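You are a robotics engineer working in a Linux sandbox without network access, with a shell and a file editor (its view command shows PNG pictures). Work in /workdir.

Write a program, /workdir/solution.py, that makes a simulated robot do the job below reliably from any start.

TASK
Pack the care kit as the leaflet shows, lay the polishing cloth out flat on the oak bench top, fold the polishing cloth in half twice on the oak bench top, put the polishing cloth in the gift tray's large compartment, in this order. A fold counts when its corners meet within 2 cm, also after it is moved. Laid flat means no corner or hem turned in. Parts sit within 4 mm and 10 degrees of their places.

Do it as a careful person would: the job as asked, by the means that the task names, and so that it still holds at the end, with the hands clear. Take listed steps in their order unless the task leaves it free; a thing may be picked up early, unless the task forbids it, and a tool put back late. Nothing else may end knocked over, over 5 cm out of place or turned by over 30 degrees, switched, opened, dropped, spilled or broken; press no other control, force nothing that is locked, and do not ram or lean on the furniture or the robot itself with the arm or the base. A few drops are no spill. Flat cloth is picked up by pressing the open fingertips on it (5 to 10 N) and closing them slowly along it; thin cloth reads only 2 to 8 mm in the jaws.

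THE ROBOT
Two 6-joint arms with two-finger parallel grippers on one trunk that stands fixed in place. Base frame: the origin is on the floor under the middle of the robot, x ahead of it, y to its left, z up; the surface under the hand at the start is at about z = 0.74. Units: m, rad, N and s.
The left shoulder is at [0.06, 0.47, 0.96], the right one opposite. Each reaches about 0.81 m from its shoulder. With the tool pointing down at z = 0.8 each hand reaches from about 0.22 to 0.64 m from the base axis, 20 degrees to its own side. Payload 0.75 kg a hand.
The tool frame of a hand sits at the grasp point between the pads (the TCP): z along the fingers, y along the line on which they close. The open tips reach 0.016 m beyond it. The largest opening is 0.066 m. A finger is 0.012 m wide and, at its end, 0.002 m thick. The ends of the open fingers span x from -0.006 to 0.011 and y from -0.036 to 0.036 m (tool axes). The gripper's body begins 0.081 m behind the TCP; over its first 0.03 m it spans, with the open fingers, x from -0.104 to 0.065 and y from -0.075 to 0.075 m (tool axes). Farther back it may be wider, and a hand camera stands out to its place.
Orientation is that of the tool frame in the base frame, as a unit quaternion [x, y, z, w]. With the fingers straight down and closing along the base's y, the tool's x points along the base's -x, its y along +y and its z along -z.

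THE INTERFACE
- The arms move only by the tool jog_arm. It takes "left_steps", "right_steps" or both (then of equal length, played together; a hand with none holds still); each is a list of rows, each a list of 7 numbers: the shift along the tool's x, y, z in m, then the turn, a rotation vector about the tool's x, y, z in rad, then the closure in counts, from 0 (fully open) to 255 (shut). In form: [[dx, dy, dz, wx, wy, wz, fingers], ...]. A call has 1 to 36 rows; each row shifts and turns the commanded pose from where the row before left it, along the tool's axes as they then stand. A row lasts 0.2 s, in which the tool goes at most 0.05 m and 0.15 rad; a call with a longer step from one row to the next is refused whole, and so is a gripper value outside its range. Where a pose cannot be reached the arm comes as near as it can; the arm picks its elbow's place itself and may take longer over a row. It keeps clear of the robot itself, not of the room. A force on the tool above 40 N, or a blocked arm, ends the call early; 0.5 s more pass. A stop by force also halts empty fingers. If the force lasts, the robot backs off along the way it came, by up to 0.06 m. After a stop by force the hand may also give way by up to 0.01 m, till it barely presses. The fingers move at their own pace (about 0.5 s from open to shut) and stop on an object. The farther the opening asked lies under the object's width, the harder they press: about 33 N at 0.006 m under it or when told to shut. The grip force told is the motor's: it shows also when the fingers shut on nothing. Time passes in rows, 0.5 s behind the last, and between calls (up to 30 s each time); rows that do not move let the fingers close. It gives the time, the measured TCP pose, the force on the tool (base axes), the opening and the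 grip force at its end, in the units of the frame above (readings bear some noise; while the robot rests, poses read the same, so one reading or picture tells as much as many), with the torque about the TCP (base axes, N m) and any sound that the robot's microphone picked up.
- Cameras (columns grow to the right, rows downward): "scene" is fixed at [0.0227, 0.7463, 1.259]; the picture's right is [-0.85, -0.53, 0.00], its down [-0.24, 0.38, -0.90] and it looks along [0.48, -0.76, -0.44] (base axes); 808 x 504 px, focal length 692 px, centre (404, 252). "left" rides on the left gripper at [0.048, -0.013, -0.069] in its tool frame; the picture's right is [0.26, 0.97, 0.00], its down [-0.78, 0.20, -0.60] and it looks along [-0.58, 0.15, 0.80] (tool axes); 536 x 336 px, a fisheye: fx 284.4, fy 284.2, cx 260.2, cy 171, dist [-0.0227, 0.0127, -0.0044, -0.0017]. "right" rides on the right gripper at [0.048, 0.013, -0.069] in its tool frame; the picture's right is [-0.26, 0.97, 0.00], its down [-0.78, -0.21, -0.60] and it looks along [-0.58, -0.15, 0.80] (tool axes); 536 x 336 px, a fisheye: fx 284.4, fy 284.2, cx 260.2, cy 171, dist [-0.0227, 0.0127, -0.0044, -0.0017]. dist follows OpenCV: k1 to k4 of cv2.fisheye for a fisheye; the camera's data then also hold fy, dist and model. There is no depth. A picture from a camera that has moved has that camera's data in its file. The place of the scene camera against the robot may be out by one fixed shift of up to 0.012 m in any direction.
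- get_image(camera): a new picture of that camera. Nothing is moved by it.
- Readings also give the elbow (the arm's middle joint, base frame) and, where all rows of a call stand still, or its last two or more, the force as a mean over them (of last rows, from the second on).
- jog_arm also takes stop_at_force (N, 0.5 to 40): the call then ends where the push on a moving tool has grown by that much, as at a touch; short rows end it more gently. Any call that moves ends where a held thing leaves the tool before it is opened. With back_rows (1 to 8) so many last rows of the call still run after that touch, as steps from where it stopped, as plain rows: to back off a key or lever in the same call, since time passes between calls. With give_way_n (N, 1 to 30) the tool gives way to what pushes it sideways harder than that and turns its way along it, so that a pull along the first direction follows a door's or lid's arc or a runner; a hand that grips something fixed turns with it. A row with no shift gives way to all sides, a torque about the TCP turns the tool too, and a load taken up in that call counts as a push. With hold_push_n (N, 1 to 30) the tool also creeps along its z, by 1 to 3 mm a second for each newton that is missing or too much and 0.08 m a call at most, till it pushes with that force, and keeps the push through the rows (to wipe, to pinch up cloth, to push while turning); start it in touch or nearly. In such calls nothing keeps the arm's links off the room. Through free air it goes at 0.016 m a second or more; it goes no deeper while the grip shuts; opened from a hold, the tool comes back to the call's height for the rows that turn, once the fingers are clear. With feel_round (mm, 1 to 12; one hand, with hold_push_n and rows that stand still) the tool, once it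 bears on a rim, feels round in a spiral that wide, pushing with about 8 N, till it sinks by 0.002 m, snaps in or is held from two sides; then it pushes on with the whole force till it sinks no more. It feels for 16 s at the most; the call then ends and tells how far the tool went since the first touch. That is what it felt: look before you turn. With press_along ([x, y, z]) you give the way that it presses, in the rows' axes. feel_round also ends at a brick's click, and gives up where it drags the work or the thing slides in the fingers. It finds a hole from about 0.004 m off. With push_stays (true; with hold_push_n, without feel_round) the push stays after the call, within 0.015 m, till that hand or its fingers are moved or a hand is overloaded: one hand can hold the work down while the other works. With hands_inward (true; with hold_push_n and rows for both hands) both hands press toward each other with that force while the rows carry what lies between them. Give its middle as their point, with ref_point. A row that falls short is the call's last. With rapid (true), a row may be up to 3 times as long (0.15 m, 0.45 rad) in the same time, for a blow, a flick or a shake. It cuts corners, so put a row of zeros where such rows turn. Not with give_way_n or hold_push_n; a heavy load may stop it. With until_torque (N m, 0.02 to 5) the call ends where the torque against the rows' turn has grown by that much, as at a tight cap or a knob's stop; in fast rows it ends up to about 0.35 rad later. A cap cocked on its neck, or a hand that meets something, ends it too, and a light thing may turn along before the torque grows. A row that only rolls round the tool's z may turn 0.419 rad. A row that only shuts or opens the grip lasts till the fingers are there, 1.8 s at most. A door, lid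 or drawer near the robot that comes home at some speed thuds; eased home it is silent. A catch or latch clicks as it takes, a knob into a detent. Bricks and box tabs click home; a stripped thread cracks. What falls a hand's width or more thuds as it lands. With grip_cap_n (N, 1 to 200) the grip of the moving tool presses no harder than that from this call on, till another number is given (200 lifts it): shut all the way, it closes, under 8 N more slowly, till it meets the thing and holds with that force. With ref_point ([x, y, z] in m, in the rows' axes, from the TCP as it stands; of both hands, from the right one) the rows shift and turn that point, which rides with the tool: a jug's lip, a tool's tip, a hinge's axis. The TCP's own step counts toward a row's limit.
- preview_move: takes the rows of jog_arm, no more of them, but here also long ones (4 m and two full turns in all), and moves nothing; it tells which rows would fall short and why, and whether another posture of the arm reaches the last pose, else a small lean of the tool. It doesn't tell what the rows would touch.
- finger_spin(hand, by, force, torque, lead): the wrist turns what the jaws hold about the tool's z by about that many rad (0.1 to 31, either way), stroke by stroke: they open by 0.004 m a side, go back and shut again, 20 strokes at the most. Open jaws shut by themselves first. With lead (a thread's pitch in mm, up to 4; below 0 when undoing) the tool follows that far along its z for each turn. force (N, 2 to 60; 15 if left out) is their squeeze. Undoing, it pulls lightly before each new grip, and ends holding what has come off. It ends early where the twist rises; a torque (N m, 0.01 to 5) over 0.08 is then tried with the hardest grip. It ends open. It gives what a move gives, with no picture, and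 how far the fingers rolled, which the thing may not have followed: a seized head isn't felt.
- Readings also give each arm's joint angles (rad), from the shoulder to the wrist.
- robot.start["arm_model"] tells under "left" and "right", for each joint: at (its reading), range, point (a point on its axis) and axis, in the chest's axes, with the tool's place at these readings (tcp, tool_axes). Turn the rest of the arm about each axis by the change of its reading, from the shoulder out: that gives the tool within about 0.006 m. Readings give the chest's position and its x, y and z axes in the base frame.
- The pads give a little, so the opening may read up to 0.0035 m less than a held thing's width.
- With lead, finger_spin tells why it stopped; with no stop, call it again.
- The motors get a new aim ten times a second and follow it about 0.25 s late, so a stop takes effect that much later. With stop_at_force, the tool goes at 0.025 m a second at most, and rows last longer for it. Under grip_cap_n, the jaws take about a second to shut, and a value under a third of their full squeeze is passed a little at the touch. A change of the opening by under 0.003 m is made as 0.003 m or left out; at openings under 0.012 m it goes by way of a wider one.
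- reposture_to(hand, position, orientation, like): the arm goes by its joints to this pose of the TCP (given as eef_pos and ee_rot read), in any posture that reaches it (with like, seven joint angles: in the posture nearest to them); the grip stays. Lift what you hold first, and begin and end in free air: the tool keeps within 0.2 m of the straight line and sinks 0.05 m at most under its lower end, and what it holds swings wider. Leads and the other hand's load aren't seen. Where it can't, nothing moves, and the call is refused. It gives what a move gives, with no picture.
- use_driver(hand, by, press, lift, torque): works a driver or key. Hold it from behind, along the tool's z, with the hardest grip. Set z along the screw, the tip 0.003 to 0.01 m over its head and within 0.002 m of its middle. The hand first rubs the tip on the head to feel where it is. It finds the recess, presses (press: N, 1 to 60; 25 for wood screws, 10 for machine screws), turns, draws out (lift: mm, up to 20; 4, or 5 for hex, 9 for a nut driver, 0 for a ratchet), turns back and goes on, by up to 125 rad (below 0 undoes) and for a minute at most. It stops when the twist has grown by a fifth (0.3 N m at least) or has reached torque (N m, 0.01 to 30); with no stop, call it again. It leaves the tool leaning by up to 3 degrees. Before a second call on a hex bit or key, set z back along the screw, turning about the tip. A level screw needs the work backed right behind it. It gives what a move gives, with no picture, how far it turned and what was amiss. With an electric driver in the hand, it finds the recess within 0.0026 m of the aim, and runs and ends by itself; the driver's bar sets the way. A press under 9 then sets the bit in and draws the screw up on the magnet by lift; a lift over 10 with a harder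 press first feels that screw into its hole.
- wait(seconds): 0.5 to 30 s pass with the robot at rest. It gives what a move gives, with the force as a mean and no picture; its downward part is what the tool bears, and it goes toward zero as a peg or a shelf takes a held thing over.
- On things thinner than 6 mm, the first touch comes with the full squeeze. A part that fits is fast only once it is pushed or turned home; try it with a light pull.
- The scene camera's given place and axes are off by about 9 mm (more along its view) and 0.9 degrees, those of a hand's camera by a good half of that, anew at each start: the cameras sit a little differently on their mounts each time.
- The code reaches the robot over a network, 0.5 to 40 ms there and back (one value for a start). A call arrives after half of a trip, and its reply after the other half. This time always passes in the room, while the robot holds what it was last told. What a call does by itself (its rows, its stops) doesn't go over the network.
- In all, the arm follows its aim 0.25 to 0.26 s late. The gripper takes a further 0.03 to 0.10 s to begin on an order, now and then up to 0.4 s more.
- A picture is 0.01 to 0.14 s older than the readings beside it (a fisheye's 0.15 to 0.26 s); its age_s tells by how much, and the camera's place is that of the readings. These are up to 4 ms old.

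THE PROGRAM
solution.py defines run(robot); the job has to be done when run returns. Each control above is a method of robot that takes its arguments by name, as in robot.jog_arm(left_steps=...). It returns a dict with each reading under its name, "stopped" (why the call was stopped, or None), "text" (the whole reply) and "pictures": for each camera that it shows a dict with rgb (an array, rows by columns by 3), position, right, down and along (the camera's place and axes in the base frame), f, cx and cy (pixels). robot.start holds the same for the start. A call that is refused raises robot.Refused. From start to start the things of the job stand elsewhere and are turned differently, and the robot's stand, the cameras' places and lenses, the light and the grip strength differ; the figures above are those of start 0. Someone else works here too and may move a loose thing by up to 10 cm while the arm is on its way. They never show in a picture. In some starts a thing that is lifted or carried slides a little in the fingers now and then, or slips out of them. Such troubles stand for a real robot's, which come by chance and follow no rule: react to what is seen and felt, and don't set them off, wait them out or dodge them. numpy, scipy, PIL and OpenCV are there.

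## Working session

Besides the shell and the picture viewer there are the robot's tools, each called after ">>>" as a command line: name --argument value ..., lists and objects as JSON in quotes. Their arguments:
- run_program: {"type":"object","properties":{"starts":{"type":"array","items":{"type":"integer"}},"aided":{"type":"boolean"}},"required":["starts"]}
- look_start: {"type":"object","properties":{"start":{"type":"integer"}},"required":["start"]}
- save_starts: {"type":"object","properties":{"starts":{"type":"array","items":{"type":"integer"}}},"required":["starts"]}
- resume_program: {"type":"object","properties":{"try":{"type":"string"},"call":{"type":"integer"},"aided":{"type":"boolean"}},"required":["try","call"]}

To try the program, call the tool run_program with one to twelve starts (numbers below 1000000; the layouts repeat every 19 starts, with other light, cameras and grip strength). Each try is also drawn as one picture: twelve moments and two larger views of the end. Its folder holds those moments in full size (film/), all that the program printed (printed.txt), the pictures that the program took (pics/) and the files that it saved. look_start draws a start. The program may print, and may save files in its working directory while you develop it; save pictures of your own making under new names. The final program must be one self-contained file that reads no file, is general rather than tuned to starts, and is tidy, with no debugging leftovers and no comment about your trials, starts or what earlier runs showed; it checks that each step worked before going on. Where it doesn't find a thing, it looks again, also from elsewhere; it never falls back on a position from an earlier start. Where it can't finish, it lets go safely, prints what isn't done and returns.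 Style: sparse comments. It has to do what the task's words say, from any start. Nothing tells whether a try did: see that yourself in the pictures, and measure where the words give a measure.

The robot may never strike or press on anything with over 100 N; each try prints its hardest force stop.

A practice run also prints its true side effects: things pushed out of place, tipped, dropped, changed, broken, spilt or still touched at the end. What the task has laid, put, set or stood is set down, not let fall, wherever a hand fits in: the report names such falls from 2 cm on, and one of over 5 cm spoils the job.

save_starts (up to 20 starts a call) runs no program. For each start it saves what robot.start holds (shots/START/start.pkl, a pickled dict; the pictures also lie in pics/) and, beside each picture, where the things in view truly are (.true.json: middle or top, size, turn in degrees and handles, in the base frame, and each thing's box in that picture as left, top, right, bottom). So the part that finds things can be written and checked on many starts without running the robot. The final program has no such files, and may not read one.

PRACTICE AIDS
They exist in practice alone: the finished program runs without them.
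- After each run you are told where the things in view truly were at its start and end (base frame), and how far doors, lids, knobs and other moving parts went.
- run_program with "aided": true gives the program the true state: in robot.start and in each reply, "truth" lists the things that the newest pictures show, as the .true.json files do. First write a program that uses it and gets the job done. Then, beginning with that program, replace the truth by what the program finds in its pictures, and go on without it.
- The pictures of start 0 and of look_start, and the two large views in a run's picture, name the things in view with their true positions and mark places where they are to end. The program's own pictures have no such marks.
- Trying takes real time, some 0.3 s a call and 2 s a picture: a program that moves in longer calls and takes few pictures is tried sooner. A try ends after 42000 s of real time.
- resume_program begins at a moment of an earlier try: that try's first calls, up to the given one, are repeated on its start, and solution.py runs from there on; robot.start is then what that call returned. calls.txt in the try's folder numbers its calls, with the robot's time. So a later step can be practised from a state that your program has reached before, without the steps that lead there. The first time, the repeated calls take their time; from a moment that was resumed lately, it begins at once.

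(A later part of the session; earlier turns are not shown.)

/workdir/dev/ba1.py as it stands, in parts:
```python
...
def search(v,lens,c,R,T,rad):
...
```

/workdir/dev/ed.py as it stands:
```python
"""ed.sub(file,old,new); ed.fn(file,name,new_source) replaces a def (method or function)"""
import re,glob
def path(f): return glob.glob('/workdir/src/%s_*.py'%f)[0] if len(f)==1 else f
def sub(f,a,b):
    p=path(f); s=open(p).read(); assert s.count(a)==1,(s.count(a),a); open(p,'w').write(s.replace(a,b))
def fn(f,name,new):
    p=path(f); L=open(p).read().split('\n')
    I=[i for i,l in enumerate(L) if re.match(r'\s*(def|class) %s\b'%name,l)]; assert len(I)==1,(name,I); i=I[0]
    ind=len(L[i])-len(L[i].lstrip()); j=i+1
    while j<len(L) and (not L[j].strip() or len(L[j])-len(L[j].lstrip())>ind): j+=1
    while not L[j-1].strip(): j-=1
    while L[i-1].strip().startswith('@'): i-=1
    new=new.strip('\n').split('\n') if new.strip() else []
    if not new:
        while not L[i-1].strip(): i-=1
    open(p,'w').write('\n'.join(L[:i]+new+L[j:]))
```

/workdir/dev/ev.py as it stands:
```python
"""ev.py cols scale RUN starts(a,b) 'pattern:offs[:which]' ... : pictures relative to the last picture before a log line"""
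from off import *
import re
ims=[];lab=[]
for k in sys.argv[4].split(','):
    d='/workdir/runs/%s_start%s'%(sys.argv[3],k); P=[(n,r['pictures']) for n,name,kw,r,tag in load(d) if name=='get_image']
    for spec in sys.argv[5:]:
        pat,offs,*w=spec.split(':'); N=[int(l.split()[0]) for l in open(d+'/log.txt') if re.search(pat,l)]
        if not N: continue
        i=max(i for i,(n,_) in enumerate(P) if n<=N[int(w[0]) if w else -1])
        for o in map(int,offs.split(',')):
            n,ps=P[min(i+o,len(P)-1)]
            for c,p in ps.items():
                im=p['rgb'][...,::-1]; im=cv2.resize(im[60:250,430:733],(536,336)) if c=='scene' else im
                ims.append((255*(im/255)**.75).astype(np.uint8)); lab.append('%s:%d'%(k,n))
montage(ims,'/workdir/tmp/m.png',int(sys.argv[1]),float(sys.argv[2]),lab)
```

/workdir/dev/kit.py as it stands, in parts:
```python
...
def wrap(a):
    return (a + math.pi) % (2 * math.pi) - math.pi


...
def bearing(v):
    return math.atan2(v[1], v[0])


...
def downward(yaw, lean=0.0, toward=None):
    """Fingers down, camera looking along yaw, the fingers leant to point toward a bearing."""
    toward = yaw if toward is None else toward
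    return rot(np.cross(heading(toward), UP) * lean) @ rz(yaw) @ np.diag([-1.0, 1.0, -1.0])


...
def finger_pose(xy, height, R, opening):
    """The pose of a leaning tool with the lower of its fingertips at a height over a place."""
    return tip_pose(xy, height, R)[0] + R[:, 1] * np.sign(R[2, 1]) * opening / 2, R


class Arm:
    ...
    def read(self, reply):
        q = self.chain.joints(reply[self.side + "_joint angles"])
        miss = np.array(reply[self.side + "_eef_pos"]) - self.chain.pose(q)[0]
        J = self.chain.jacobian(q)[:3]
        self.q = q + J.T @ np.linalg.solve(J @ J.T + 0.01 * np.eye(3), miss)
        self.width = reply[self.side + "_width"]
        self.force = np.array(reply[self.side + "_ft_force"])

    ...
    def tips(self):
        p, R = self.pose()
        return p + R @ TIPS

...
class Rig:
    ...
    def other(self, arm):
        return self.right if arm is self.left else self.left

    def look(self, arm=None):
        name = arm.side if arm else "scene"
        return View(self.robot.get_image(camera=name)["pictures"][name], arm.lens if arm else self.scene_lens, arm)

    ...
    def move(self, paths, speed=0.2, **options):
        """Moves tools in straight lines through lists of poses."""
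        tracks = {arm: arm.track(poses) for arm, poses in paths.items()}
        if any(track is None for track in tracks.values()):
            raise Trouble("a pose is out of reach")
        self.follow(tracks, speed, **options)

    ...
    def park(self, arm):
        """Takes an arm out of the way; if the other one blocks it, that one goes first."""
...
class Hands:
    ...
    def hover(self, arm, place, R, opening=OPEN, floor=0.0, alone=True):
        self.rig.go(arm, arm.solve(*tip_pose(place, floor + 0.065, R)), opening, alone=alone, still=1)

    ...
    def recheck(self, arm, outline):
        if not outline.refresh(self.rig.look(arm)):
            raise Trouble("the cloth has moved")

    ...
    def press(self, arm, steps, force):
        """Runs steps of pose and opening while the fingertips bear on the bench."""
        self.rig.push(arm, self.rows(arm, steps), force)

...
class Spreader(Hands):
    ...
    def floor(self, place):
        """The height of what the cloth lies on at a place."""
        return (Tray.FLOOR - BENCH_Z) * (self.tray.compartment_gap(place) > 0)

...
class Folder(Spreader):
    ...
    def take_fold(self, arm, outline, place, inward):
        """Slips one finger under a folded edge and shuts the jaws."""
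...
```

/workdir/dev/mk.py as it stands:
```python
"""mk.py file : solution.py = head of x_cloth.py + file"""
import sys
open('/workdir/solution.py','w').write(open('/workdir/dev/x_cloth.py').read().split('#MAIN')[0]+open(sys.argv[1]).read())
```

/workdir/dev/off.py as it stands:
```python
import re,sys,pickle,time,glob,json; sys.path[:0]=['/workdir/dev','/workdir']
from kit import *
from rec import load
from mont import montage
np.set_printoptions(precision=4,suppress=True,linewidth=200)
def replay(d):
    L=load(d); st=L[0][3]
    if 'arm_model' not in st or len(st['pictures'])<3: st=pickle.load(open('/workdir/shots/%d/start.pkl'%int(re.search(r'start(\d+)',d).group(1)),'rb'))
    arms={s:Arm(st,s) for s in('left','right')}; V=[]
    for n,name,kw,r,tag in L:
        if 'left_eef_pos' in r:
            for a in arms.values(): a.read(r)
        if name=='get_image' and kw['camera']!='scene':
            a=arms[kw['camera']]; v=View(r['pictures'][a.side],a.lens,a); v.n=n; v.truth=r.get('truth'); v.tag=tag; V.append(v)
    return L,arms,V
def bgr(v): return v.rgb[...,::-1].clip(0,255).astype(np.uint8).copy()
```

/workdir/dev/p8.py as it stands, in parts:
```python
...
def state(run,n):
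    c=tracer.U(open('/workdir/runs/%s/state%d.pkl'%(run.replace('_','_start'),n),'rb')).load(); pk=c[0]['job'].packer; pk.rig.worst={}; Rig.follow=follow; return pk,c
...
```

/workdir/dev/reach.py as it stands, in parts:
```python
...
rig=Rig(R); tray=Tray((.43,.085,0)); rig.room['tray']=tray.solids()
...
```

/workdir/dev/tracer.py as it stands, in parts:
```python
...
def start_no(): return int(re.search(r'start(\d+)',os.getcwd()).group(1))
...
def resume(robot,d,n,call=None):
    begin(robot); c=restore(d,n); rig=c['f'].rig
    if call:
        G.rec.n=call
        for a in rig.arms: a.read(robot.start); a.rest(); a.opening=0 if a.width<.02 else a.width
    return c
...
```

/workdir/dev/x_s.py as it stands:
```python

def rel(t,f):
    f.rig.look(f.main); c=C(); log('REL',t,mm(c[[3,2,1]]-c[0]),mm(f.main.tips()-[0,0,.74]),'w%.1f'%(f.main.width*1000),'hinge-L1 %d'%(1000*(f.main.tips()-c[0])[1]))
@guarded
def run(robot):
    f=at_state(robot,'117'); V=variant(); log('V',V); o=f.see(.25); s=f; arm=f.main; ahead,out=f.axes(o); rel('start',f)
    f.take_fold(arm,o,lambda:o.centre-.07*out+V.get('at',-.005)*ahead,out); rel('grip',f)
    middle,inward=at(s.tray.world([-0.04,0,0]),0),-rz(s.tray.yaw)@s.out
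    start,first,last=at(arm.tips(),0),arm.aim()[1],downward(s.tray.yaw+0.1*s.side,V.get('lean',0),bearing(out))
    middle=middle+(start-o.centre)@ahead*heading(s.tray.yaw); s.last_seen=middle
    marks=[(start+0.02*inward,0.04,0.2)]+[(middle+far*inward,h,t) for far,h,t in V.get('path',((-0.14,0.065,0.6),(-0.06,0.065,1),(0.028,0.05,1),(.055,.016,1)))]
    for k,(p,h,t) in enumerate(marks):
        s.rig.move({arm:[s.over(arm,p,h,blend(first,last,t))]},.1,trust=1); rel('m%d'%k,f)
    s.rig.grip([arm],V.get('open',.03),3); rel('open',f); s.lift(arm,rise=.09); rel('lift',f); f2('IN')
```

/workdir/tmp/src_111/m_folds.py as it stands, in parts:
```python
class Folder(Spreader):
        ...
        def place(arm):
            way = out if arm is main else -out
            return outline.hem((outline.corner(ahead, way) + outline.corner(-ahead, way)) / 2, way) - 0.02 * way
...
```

```bash
cd /workdir/dev; python3 - <<'EOF'
from ed import *
fn('x_cloth.py','at_state','''
def at_state(robot,run):
    d='%s_start%d'%(run,start_no()); t=robot.start['clock']
    N=[int(re.search(r'state(\\d+)',p).group(1)) for p in glob.glob('/workdir/runs/%s/state*.pkl'%d)]
    call=min((abs(float(l.split()[1])-t),-int(l.split()[0])) for l in open('/workdir/runs/%s/calls.txt'%d) if l[0].isdigit())[1]*-1
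    n=max(k for k in N if k<=call); return resume(robot,d,n,call if call>n else None)['f']
''')
EOF
python3 mk.py x_s.py; echo 0 > ../tmp/n
```

```text
(no output)
```

>>> resume_program --try "117_start10" --call 237 --aided true

```text
start 10: the program ran to its end; ended at 490 s after 27 calls; force stops 0; side effects: care basket was pushed out of place; picture: runs/119_start10/film.png
truly, at the start (base frame, m): silver dip jar middle [0.447, 0.243, 0.772], turned -78.0 degrees; gem wash bottle middle [0.627, 0.261, 0.756], turned 88.0 degrees; rouge stick middle [0.301, 0.342, 0.75], turned 0.0 degrees; polish stick middle [0.315, 0.206, 0.77], turned 113.0 degrees; buffing block middle [0.326, 0.265, 0.771], turned -90.0 degrees; polishing cloth middle [0.592, -0.406, 0.759], its own corners [[0.633, -0.285, 0.781], [0.475, -0.374, 0.745], [0.54, -0.52, 0.745], [0.694, -0.422, 0.747]], 40% lying open; oak bench top top [0.645, 0.085, 0.74], turned -90.0 degrees; gift tray's large compartment top [0.396, 0.085, 0.745], turned -90.0 degrees; care goods board middle [0.44, 0.265, 0.744], turned -90.0 degrees; gift tray middle [0.43, 0.085, 0.753], turned -90.0 degrees
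truly, at the end (base frame, m): silver dip jar middle [0.447, 0.243, 0.772], turned -78.0 degrees; gem wash bottle middle [0.627, 0.261, 0.756], turned 88.0 degrees; rouge stick middle [0.301, 0.342, 0.75], turned 0.0 degrees; polish stick middle [0.315, 0.206, 0.77], turned 112.0 degrees; buffing block middle [0.326, 0.265, 0.771], turned -90.0 degrees; polishing cloth middle [0.394, 0.087, 0.75], its own corners [[0.335, 0.015, 0.746], [0.327, 0.028, 0.761], [0.339, 0.012, 0.759], [0.341, 0.011, 0.747]], 27% lying open; oak bench top top [0.645, 0.085, 0.74], turned -90.0 degrees; gift tray's large compartment top [0.395, 0.085, 0.745], turned -90.0 degrees; gift tray middle [0.43, 0.085, 0.753], turned -90.0 degrees; care goods board middle [0.44, 0.265, 0.744], turned -90.0 degrees; care kit leaflet middle [0.75, 0.059, 0.873], turned -93.0 degrees
```

```bash
cd /workdir/dev; grep -h -E "REL| V | IN |EXC" ../runs/119_*/log.txt | cut -c1-150
```

```text
 237    0  V {}
 244  469  REL start [[5, -3, 1], [4, 0, 14], [0, 4, 22]] [363, -207, 142] w66.0 hinge-L1 121
 250  478  REL grip [[5, -3, 0], [5, 0, 15], [-1, 6, 19]] [382, -212, 6] w8.6 hinge-L1 119
 252  479  REL m0 [[5, -3, 1], [4, 0, 15], [-6, 13, 17]] [380, -188, 39] w8.9 hinge-L1 116
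 254  481  REL m1 [[5, -3, 1], [5, -1, 14], [-5, 11, 15]] [392, -60, 65] w8.9 hinge-L1 97
 256  483  REL m2 [[5, -3, 1], [4, -4, 11], [-7, 8, 16]] [393, 21, 65] w9.1 hinge-L1 109
 258  485  REL m3 [[5, -4, 1], [3, -3, 13], [-8, 14, 16]] [395, 108, 51] w9.1 hinge-L1 105
 260  486  REL m4 [[6, -3, 1], [3, -2, 13], [-9, 14, 16]] [395, 139, 20] w9.1 hinge-L1 123
 262  487  REL open [[6, -3, 1], [3, -3, 13], [-9, 13, 15]] [393, 140, 20] w28.6 hinge-L1 127
 264  489  REL lift [[6, -4, 1], [4, -3, 13], [-8, 13, 15]] [392, 136, 98] w29.8 hinge-L1 124
 264  489  IN [[6, -4, 1], [4, -3, 13], [-8, 13, 15]] 22 26
```

```bash
cd /workdir/dev; python3 ev.py 3 1 119 10 'REL grip:0' 'REL m0:0' 'REL m2:0' 'REL m4:0' 'REL open:0' 'REL lift:0'
```

```text
(no output)
```

View /workdir/tmp/m.png

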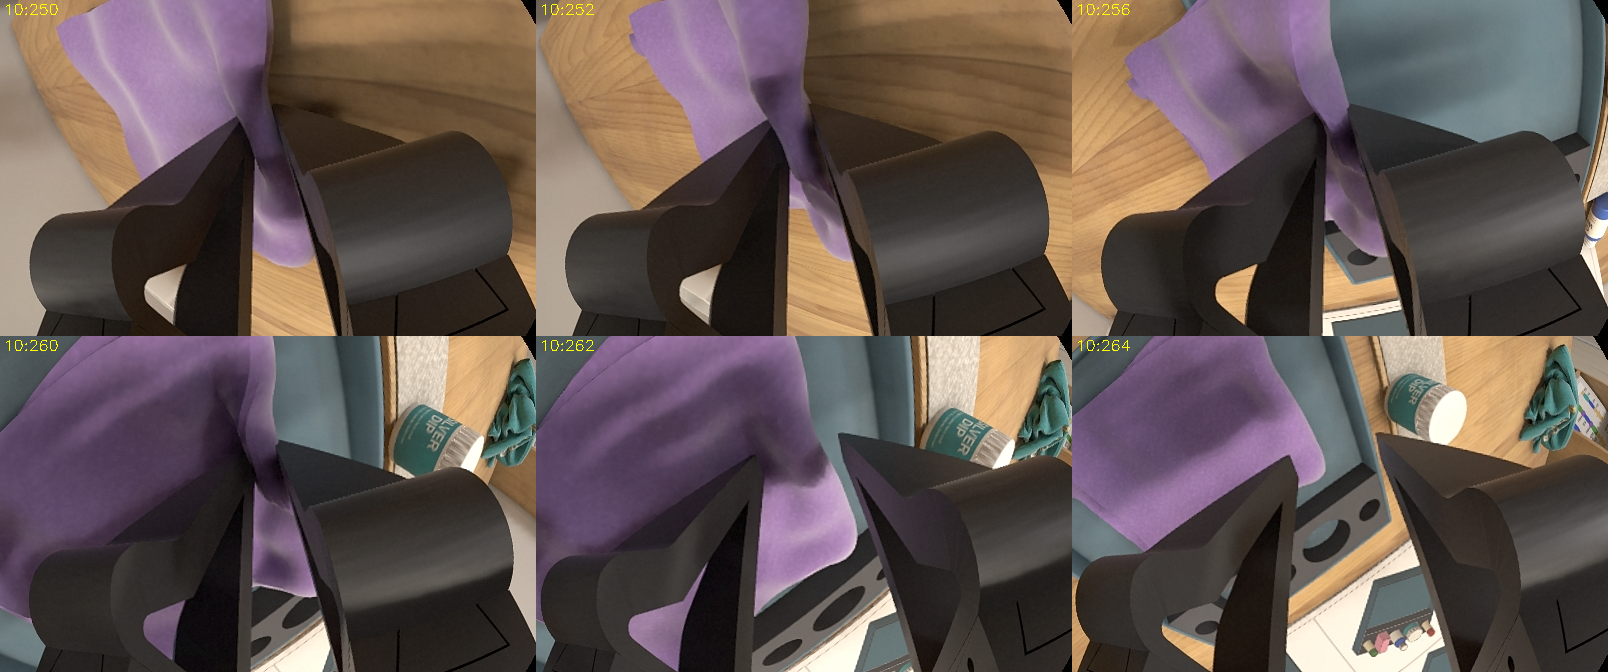

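```bash
cd /workdir/dev; echo 0 > ../tmp/n; echo "[dict(at=.035),dict(at=-.04),dict(lean=.6)]" > ../tmp/v; cat > rel.sh <<'EOF'
for r in "$@"; do grep -h -E "REL (start|grip|m0|m2|m4|lift)| V | IN |EXC" /workdir/runs/${r}_*/log.txt | sed 's/, /,/g' | awk '/REL/{printf "%s %s ",$5,($4=="grip"?$7:""); next} / IN /{print "=>",$5,$6; next} {$1="";$2=""; printf "%s ",$0}'; done
EOF
```

```text
(no output)
```

>>> resume_program --try "117_start10" --call 237 --aided true

```text
start 10: the program ran to its end; ended at 490 s after 27 calls; force stops 0; side effects: care basket was pushed out of place; picture: runs/120_start10/film.png
truly, at the start (base frame, m): silver dip jar middle [0.447, 0.243, 0.772], turned -78.0 degrees; gem wash bottle middle [0.627, 0.261, 0.756], turned 88.0 degrees; rouge stick middle [0.301, 0.342, 0.75], turned 0.0 degrees; polish stick middle [0.315, 0.206, 0.77], turned 113.0 degrees; buffing block middle [0.326, 0.265, 0.771], turned -90.0 degrees; polishing cloth middle [0.592, -0.406, 0.759], its own corners [[0.633, -0.285, 0.781], [0.475, -0.374, 0.745], [0.54, -0.52, 0.745], [0.694, -0.422, 0.747]], 40% lying open; oak bench top top [0.645, 0.085, 0.74], turned -90.0 degrees; gift tray's large compartment top [0.396, 0.085, 0.745], turned -90.0 degrees; care goods board middle [0.44, 0.265, 0.744], turned -90.0 degrees; gift tray middle [0.43, 0.085, 0.753], turned -90.0 degrees
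truly, at the end (base frame, m): silver dip jar middle [0.447, 0.243, 0.772], turned -78.0 degrees; gem wash bottle middle [0.627, 0.261, 0.756], turned 88.0 degrees; rouge stick middle [0.301, 0.342, 0.75], turned 0.0 degrees; polish stick middle [0.315, 0.206, 0.77], turned 112.0 degrees; buffing block middle [0.326, 0.265, 0.771], turned -90.0 degrees; polishing cloth middle [0.414, 0.083, 0.751], its own corners [[0.374, -0.004, 0.746], [0.371, 0.007, 0.764], [0.381, -0.003, 0.759], [0.38, -0.004, 0.75]], 25% lying open; oak bench top top [0.645, 0.085, 0.74], turned -90.0 degrees; gift tray's large compartment top [0.395, 0.085, 0.745], turned -90.0 degrees; gift tray middle [0.43, 0.085, 0.753], turned -90.0 degrees; care goods board middle [0.44, 0.265, 0.744], turned -90.0 degrees; care kit leaflet middle [0.75, 0.059, 0.873], turned -93.0 degrees
```

>>> resume_program --try "117_start10" --call 237 --aided true

```text
start 10: the program ran to its end; ended at 490 s after 27 calls; force stops 0; side effects: care basket was pushed out of place; picture: runs/121_start10/film.png
truly, at the start (base frame, m): silver dip jar middle [0.447, 0.243, 0.772], turned -78.0 degrees; gem wash bottle middle [0.627, 0.261, 0.756], turned 88.0 degrees; rouge stick middle [0.301, 0.342, 0.75], turned 0.0 degrees; polish stick middle [0.315, 0.206, 0.77], turned 113.0 degrees; buffing block middle [0.326, 0.265, 0.771], turned -90.0 degrees; polishing cloth middle [0.592, -0.406, 0.759], its own corners [[0.633, -0.285, 0.781], [0.475, -0.374, 0.745], [0.54, -0.52, 0.745], [0.694, -0.422, 0.747]], 40% lying open; oak bench top top [0.645, 0.085, 0.74], turned -90.0 degrees; gift tray's large compartment top [0.396, 0.085, 0.745], turned -90.0 degrees; care goods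 board middle [0.44, 0.265, 0.744], turned -90.0 degrees; gift tray middle [0.43, 0.085, 0.753], turned -90.0 degrees
truly, at the end (base frame, m): silver dip jar middle [0.447, 0.243, 0.772], turned -78.0 degrees; gem wash bottle middle [0.627, 0.261, 0.756], turned 88.0 degrees; rouge stick middle [0.301, 0.342, 0.75], turned 0.0 degrees; polish stick middle [0.315, 0.206, 0.77], turned 113.0 degrees; buffing block middle [0.326, 0.265, 0.771], turned -90.0 degrees; polishing cloth middle [0.382, 0.096, 0.75], its own corners [[0.314, 0.032, 0.746], [0.308, 0.052, 0.764], [0.314, 0.031, 0.756], [0.317, 0.032, 0.748]], 27% lying open; oak bench top top [0.645, 0.085, 0.74], turned -90.0 degrees; gift tray's large compartment top [0.396, 0.085, 0.745], turned -90.0 degrees; gift tray middle [0.43, 0.085, 0.753], turned -90.0 degrees; care goods board middle [0.44, 0.265, 0.744], turned -90.0 degrees; care kit leaflet middle [0.75, 0.059, 0.873], turned -93.0 degrees
```

>>> resume_program --try "117_start10" --call 237 --aided true

```text
start 10: the program ran to its end; ended at 490 s after 27 calls; force stops 0; side effects: care basket was pushed out of place; picture: runs/122_start10/film.png
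truly, at the start (base frame, m): silver dip jar middle [0.447, 0.243, 0.772], turned -78.0 degrees; gem wash bottle middle [0.627, 0.261, 0.756], turned 88.0 degrees; rouge stick middle [0.301, 0.342, 0.75], turned 0.0 degrees; polish stick middle [0.315, 0.206, 0.77], turned 113.0 degrees; buffing block middle [0.326, 0.265, 0.771], turned -90.0 degrees; polishing cloth middle [0.592, -0.406, 0.759], its own corners [[0.633, -0.285, 0.781], [0.475, -0.374, 0.745], [0.54, -0.52, 0.745], [0.694, -0.422, 0.747]], 40% lying open; oak bench top top [0.645, 0.085, 0.74], turned -90.0 degrees; gift tray's large compartment top [0.396, 0.085, 0.745], turned -90.0 degrees; care goods board middle [0.44, 0.265, 0.744], turned -90.0 degrees; gift tray middle [0.43, 0.085, 0.753], turned -90.0 degrees
truly, at the end (base frame, m): silver dip jar middle [0.447, 0.243, 0.772], turned -78.0 degrees; gem wash bottle middle [0.627, 0.261, 0.756], turned 88.0 degrees; rouge stick middle [0.301, 0.342, 0.75], turned 0.0 degrees; polish stick middle [0.315, 0.206, 0.77], turned 112.0 degrees; buffing block middle [0.326, 0.265, 0.771], turned -90.0 degrees; polishing cloth middle [0.4, 0.09, 0.75], its own corners [[0.347, 0.012, 0.746], [0.339, 0.024, 0.762], [0.35, 0.012, 0.758], [0.353, 0.009, 0.749]], 27% lying open; oak bench top top [0.645, 0.085, 0.74], turned -90.0 degrees; gift tray's large compartment top [0.395, 0.085, 0.745], turned -90.0 degrees; gift tray middle [0.43, 0.085, 0.753], turned -90.0 degrees; care goods board middle [0.44, 0.265, 0.744], turned -90.0 degrees; care kit leaflet middle [0.75, 0.059, 0.873], turned -93.0 degrees
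```

```bash
cd /workdir/dev; sh rel.sh 119 120 121 122
```

```text
  V {} [[5,-3,1],[4,0,14],[0,4,22]]  [[5,-3,0],[5,0,15],[-1,6,19]] w8.6 [[5,-3,1],[4,0,15],[-6,13,17]]  [[5,-3,1],[4,-4,11],[-7,8,16]]  [[6,-3,1],[3,-2,13],[-9,14,16]]  [[6,-4,1],[4,-3,13],[-8,13,15]]  => 22 26
  V {'at': 0.035} [[5,-3,1],[4,0,14],[0,4,22]]  [[4,-3,1],[6,-1,14],[3,4,23]] w8.9 [[5,-3,1],[9,-3,13],[3,7,18]]  [[6,-1,1],[9,-1,11],[-1,8,16]]  [[6,1,5],[8,2,13],[-2,11,19]]  [[6,0,4],[7,1,13],[-3,11,18]]  => 14 21
  V {'at': -0.04} [[5,-3,1],[4,0,14],[0,4,22]]  [[4,-3,1],[3,1,14],[-2,6,21]] w13.0 [[5,-3,1],[5,-2,12],[0,2,19]]  [[4,-3,2],[2,-6,9],[-1,-7,19]]  [[4,0,3],[1,0,12],[-2,22,23]]  [[3,0,2],[0,-1,10],[-6,20,18]]  => 22 28
  V {'lean': 0.6} [[5,-3,1],[4,0,14],[0,4,22]]  [[5,-3,0],[5,0,15],[-2,7,20]] w8.6 [[5,-3,1],[4,1,15],[-5,13,18]]  [[6,-2,1],[4,0,12],[-6,9,14]]  [[5,-2,3],[2,1,12],[-9,13,15]]  [[6,-3,3],[3,0,12],[-8,12,16]]  => 21 24
```

```bash
cd /workdir/dev; python3 - <<'EOF'
from ed import *
sub('x_s.py',"(.055,.016,1)))]","(.055,.016,1))) if far>(start-middle)@inward+.02]")
sub('x_s.py',"rel('m%d'%k,f)","rel('m%d'%(k and k+5-len(marks)),f)")
EOF
python3 mk.py x_s.py; echo 0 > ../tmp/n; echo "[dict(at=0.),dict(at=.0,lean=.6)]" > ../tmp/v
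```

```text
(no output)
```

>>> resume_program --try "117_start10" --call 222 --aided true

```text
start 10: the program ran to its end; ended at 443 s after 7 calls; force stops 0; side effects: care basket was pushed out of place; picture: runs/123_start10/film.png
truly, at the start (base frame, m): silver dip jar middle [0.447, 0.243, 0.772], turned -78.0 degrees; gem wash bottle middle [0.627, 0.261, 0.756], turned 88.0 degrees; rouge stick middle [0.301, 0.342, 0.75], turned 0.0 degrees; polish stick middle [0.315, 0.206, 0.77], turned 113.0 degrees; buffing block middle [0.326, 0.265, 0.771], turned -90.0 degrees; polishing cloth middle [0.592, -0.406, 0.759], its own corners [[0.633, -0.285, 0.781], [0.475, -0.374, 0.745], [0.54, -0.52, 0.745], [0.694, -0.422, 0.747]], 40% lying open; oak bench top top [0.645, 0.085, 0.74], turned -90.0 degrees; gift tray's large compartment top [0.396, 0.085, 0.745], turned -90.0 degrees; care goods board middle [0.44, 0.265, 0.744], turned -90.0 degrees; gift tray middle [0.43, 0.085, 0.753], turned -90.0 degrees
truly, at the end (base frame, m): silver dip jar middle [0.447, 0.243, 0.772], turned -78.0 degrees; gem wash bottle middle [0.627, 0.261, 0.756], turned 88.0 degrees; rouge stick middle [0.301, 0.342, 0.75], turned 0.0 degrees; polish stick middle [0.315, 0.206, 0.77], turned 113.0 degrees; buffing block middle [0.326, 0.265, 0.771], turned -90.0 degrees; polishing cloth middle [0.369, -0.145, 0.746], its own corners [[0.422, -0.221, 0.741], [0.418, -0.219, 0.764], [0.421, -0.217, 0.756], [0.426, -0.217, 0.742]], 26% lying open; oak bench top top [0.645, 0.085, 0.74], turned -90.0 degrees; gift tray's large compartment top [0.396, 0.085, 0.745], turned -90.0 degrees; gift tray middle [0.43, 0.085, 0.753], turned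 -90.0 degrees; care goods board middle [0.44, 0.265, 0.744], turned -90.0 degrees; care kit leaflet middle [0.75, 0.059, 0.873], turned -93.0 degrees
```

```bash
cd /workdir/dev; sh rel.sh 123;  python3 ev.py 3 .7 123 10 'REL grip:0' 'REL m0:0' 'REL m3:0' 'REL m4:0' 'REL open:0' 'REL lift:0'
```

```text
  V {'at': 0.0} [[4,4,1],[-1,4,15],[-4,2,23]]    EXC Trouble('a pose is out of reach') [('run',65),('take_fold',2302),('hover',1818),('go',667)] Traceback (most recent call last):
  File "/workdir/dev/ev.py", line 16, in <module>
    montage(ims,'/workdir/tmp/m.png',int(sys.argv[1]),float(sys.argv[2]),lab)
    ~~~~~~~^^^^^^^^^^^^^^^^^^^^^^^^^^^^^^^^^^^^^^^^^^^^^^^^^^^^^^^^^^^^^^^^^^
  File "/workdir/mont.py", line 4, in montage
    h,w=ims[0].shape[:2]; w=int(w*scale); h=int(h*scale)
        ~~~^^^
IndexError: list index out of range
```

View /workdir/tmp/m.png

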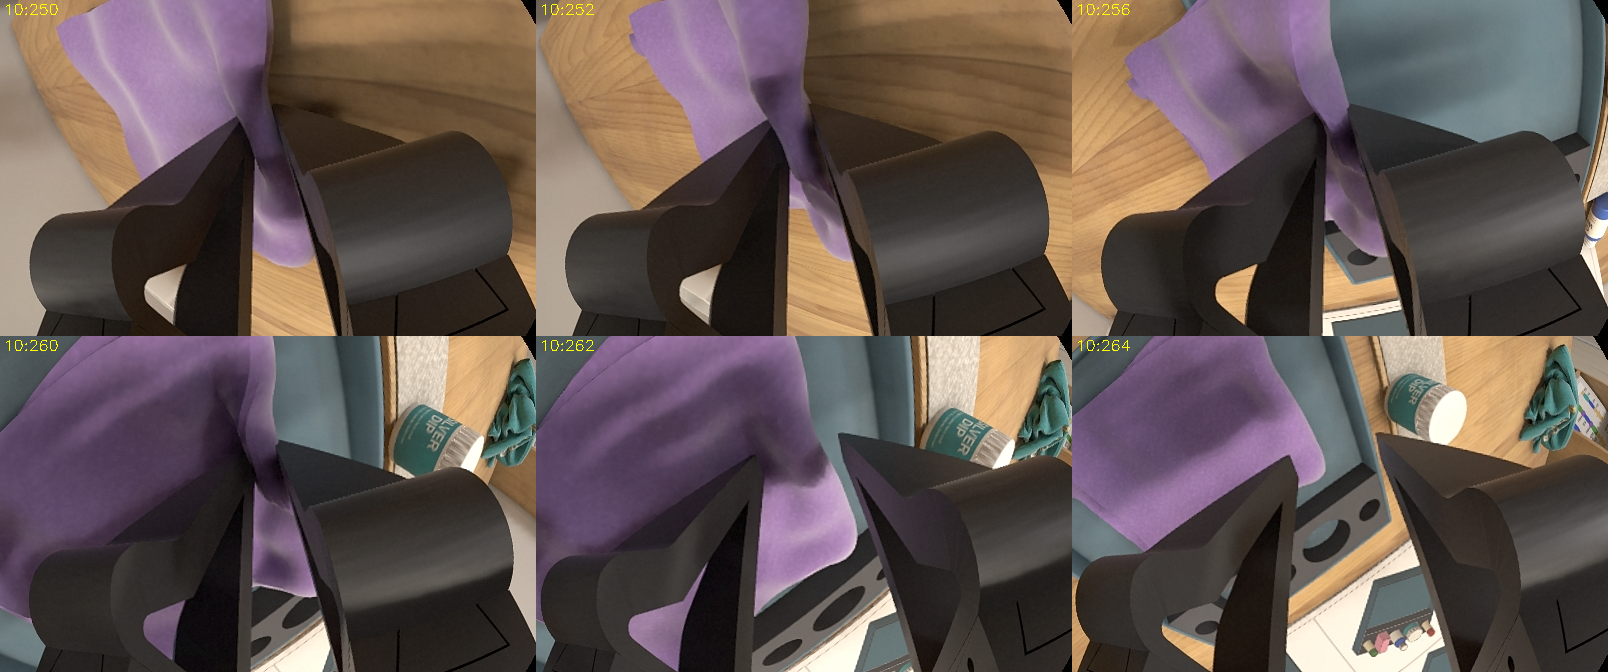

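```bash
cd /workdir/dev; python3 - <<'EOF'
from ed import *
s=open('x_s.py').read().replace("f.rig.look(f.main)","f.rig.look(f.A)").replace("f.main.tips()","f.A.tips()").replace("f.main.width","f.A.width").replace("arm=f.main;","arm=f.A=f.helper if V.get('left') else f.main; f.rig.park(f.rig.other(arm));")
open('x_s.py','w').write(s)
EOF
python3 mk.py x_s.py; echo 0 > ../tmp/n; echo "[dict(at=0.,left=1,lean=.4)]" > ../tmp/v
```

```text
(no output)
```

>>> resume_program --try "117_start10" --call 222 --aided true

```text
start 10: the program ran to its end; ended at 467 s after 28 calls; force stops 0; side effects: care basket was pushed out of place; picture: runs/124_start10/film.png
truly, at the start (base frame, m): silver dip jar middle [0.447, 0.243, 0.772], turned -78.0 degrees; gem wash bottle middle [0.627, 0.261, 0.756], turned 88.0 degrees; rouge stick middle [0.301, 0.342, 0.75], turned 0.0 degrees; polish stick middle [0.315, 0.206, 0.77], turned 113.0 degrees; buffing block middle [0.326, 0.265, 0.771], turned -90.0 degrees; polishing cloth middle [0.592, -0.406, 0.759], its own corners [[0.633, -0.285, 0.781], [0.475, -0.374, 0.745], [0.54, -0.52, 0.745], [0.694, -0.422, 0.747]], 40% lying open; oak bench top top [0.645, 0.085, 0.74], turned -90.0 degrees; gift tray's large compartment top [0.396, 0.085, 0.745], turned -90.0 degrees; care goods board middle [0.44, 0.265, 0.744], turned -90.0 degrees; gift tray middle [0.43, 0.085, 0.753], turned -90.0 degrees
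truly, at the end (base frame, m): silver dip jar middle [0.447, 0.243, 0.772], turned -78.0 degrees; gem wash bottle middle [0.627, 0.261, 0.756], turned 88.0 degrees; rouge stick middle [0.301, 0.342, 0.75], turned 0.0 degrees; polish stick middle [0.315, 0.206, 0.77], turned 112.0 degrees; buffing block middle [0.326, 0.265, 0.771], turned -90.0 degrees; polishing cloth middle [0.412, 0.05, 0.757], its own corners [[0.478, -0.055, 0.75], [0.459, 0.025, 0.749], [0.463, 0.021, 0.748], [0.471, -0.05, 0.748]], 33% lying open; oak bench top top [0.645, 0.085, 0.74], turned -90.0 degrees; gift tray's large compartment top [0.395, 0.085, 0.745], turned -90.0 degrees; gift tray middle [0.43, 0.085, 0.753], turned -90.0 degrees; care goods board middle [0.44, 0.265, 0.744], turned -90.0 degrees; care kit leaflet middle [0.75, 0.059, 0.873], turned -93.0 degrees
```

```bash
cd /workdir/dev; sh rel.sh 124;  python3 ev.py 3 .7 124 10 'REL grip:0' 'REL m0:0' 'REL m3:0' 'REL m4:0' 'REL open:0' 'REL lift:0'
```

```text
  V {'at': 0.0,'left': 1,'lean': 0.4} [[4,4,1],[-1,4,15],[-4,2,23]]  [[4,5,1],[6,8,13],[1,9,20]] w3.1 [[4,4,2],[6,10,14],[0,10,20]]  [[5,7,1],[39,100,5],[34,101,10]]  [[-7,4,-2],[-15,76,-1],[-20,80,0]]  [[-7,5,-2],[-15,76,-2],[-19,80,-1]]  => 82 82
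```

View /workdir/tmp/m.png

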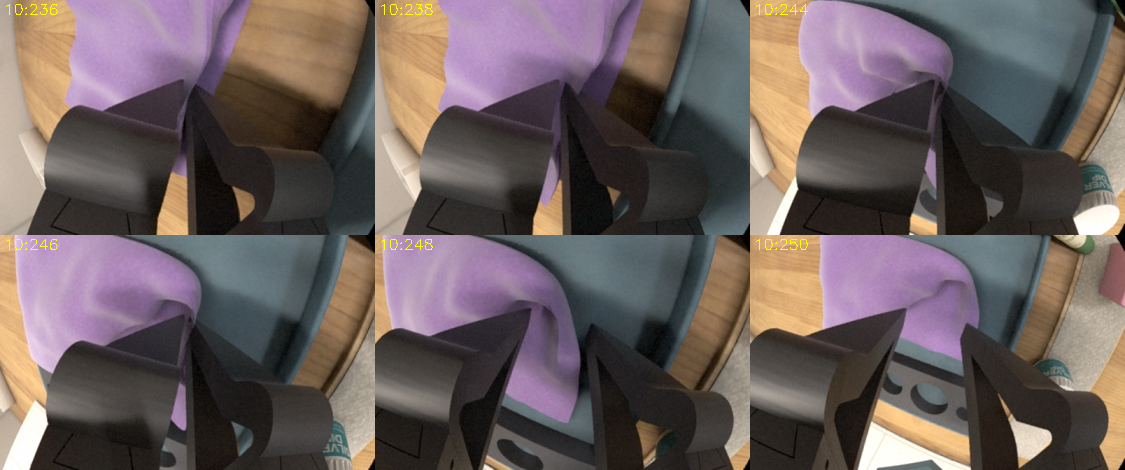

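```bash
cd /workdir/dev; python3 - <<'EOF'
from ed import *
sub('x_s.py','@guarded','''def take_fold(self,arm,outline,place,inward,W=.04,lean=.6,bite=.008,more=.004,end=0.):
    def pose(depth,height,opening=W): return finger_pose(edge+depth*inward,self.floor(edge)+height,R,opening)
    R=downward(wrap(2*bearing(inward)+math.pi)/2,lean,bearing(inward))
    self.hover(arm,outline.hem(place(),-inward),R,0.04); self.recheck(arm,outline); edge=outline.hem(place(),-inward)
    self.rig.move({arm:[pose(-0.014,0.04),pose(-0.014,0.014)]},0.08,trust=1,opening=W)
    self.rig.move({arm:[pose(-0.014,0.001)]},0.04,trust=0)
    steps=[(-0.014,W),*np.linspace((-0.014,W),(bite,W),5),*np.linspace((bite,W),(bite+more,end),8)]+[(bite+more,end)]*2
    self.press(arm,[(pose(depth,0.001,width),width) for depth,width in steps],3)
@guarded''')
sub('x_s.py',"f.take_fold(arm,o,lambda:o.centre-.07*out+V.get('at',-.005)*ahead,out)","take_fold(f,arm,o,lambda:o.centre-.07*out+V.get('at',-.005)*ahead,out,*V.get('g',()))")
EOF
python3 mk.py x_s.py; echo 0 > ../tmp/n; echo "[dict(g=(.026,.78,.008,.008)),dict(g=(.04,.78,.008,.02))]" > ../tmp/v
```

```text
(no output)
```

>>> resume_program --try "117_start10" --call 237 --aided true

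```text
start 10: the program ran to its end; ended at 490 s after 27 calls; force stops 0; side effects: care basket was pushed out of place; picture: runs/125_start10/film.png
truly, at the start (base frame, m): silver dip jar middle [0.447, 0.243, 0.772], turned -78.0 degrees; gem wash bottle middle [0.627, 0.261, 0.756], turned 88.0 degrees; rouge stick middle [0.301, 0.342, 0.75], turned 0.0 degrees; polish stick middle [0.315, 0.206, 0.77], turned 113.0 degrees; buffing block middle [0.326, 0.265, 0.771], turned -90.0 degrees; polishing cloth middle [0.592, -0.406, 0.759], its own corners [[0.633, -0.285, 0.781], [0.475, -0.374, 0.745], [0.54, -0.52, 0.745], [0.694, -0.422, 0.747]], 40% lying open; oak bench top top [0.645, 0.085, 0.74], turned -90.0 degrees; gift tray's large compartment top [0.396, 0.085, 0.745], turned -90.0 degrees; care goods board middle [0.44, 0.265, 0.744], turned -90.0 degrees; gift tray middle [0.43, 0.085, 0.753], turned -90.0 degrees
truly, at the end (base frame, m): silver dip jar middle [0.447, 0.243, 0.772], turned -78.0 degrees; gem wash bottle middle [0.627, 0.261, 0.756], turned 88.0 degrees; rouge stick middle [0.301, 0.342, 0.75], turned 0.0 degrees; polish stick middle [0.315, 0.206, 0.77], turned 113.0 degrees; buffing block middle [0.326, 0.265, 0.771], turned -90.0 degrees; polishing cloth middle [0.392, 0.1, 0.75], its own corners [[0.324, 0.036, 0.746], [0.326, 0.042, 0.765], [0.328, 0.035, 0.757], [0.328, 0.033, 0.748]], 25% lying open; oak bench top top [0.645, 0.085, 0.74], turned -90.0 degrees; gift tray's large compartment top [0.396, 0.085, 0.745], turned -90.0 degrees; gift tray middle [0.43, 0.085, 0.753], turned -90.0 degrees; care goods board middle [0.44, 0.265, 0.744], turned -90.0 degrees; care kit leaflet middle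 [0.75, 0.059, 0.873], turned -93.0 degrees
```

>>> resume_program --try "117_start10" --call 237 --aided true

```text
start 10: the program ran to its end; ended at 490 s after 27 calls; force stops 0; side effects: care basket was pushed out of place; picture: runs/126_start10/film.png
truly, at the start (base frame, m): silver dip jar middle [0.447, 0.243, 0.772], turned -78.0 degrees; gem wash bottle middle [0.627, 0.261, 0.756], turned 88.0 degrees; rouge stick middle [0.301, 0.342, 0.75], turned 0.0 degrees; polish stick middle [0.315, 0.206, 0.77], turned 113.0 degrees; buffing block middle [0.326, 0.265, 0.771], turned -90.0 degrees; polishing cloth middle [0.592, -0.406, 0.759], its own corners [[0.633, -0.285, 0.781], [0.475, -0.374, 0.745], [0.54, -0.52, 0.745], [0.694, -0.422, 0.747]], 40% lying open; oak bench top top [0.645, 0.085, 0.74], turned -90.0 degrees; gift tray's large compartment top [0.396, 0.085, 0.745], turned -90.0 degrees; care goods board middle [0.44, 0.265, 0.744], turned -90.0 degrees; gift tray middle [0.43, 0.085, 0.753], turned -90.0 degrees
truly, at the end (base frame, m): silver dip jar middle [0.447, 0.243, 0.772], turned -78.0 degrees; gem wash bottle middle [0.627, 0.261, 0.756], turned 88.0 degrees; rouge stick middle [0.301, 0.342, 0.75], turned 0.0 degrees; polish stick middle [0.315, 0.206, 0.77], turned 112.0 degrees; buffing block middle [0.326, 0.265, 0.771], turned -90.0 degrees; polishing cloth middle [0.395, 0.088, 0.75], its own corners [[0.333, 0.02, 0.746], [0.333, 0.024, 0.765], [0.338, 0.014, 0.757], [0.34, 0.015, 0.747]], 26% lying open; oak bench top top [0.645, 0.085, 0.74], turned -90.0 degrees; gift tray's large compartment top [0.396, 0.085, 0.745], turned -90.0 degrees; gift tray middle [0.43, 0.085, 0.753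], turned -90.0 degrees; care goods board middle [0.44, 0.265, 0.744], turned -90.0 degrees; care kit leaflet middle [0.75, 0.059, 0.873], turned -93.0 degrees
```

```bash
cd /workdir/dev; sh rel.sh 125 126; grep -h REL ../runs/12[56]_*/log.txt | awk '{printf "%s %s %s; ",$4,$(NF-2),$NF}'
```

```text
  V {'g': (0.026,0.78,0.008,0.008)} [[5,-3,1],[4,0,14],[0,4,22]]  [[5,-3,1],[5,0,15],[0,8,20]] w4.8 [[5,-3,1],[5,2,15],[0,9,19]]  [[4,-4,0],[5,-6,10],[1,-3,19]]  [[5,-3,2],[5,-1,11],[3,6,19]]  [[4,-3,2],[4,-1,11],[2,6,19]]  => 9 20
  V {'g': (0.04,0.78,0.008,0.02)} [[5,-3,1],[4,0,14],[0,4,22]]  [[5,-3,0],[5,0,15],[-1,5,22]] w8.9 [[5,-2,0],[5,1,15],[-3,11,18]]  [[5,-4,0],[4,-6,9],[-3,1,17]]  [[6,-5,1],[4,-5,11],[-1,5,19]]  [[7,-5,1],[5,-6,11],[0,4,19]]  => 11 21
start w66.0 121; grip w4.8 122; m0 w3.6 115; m1 w3.6 90; m2 w3.6 92; m3 w3.6 87; m4 w3.6 101; open w29.5 107; lift w30.5 103; start w66.0 121; grip w8.9 120; m0 w8.9 118; m1 w8.6 100; m2 w7.4 103; m3 w7.2 101; m4 w7.2 117; open w28.8 121; lift w30.0 119; 
```

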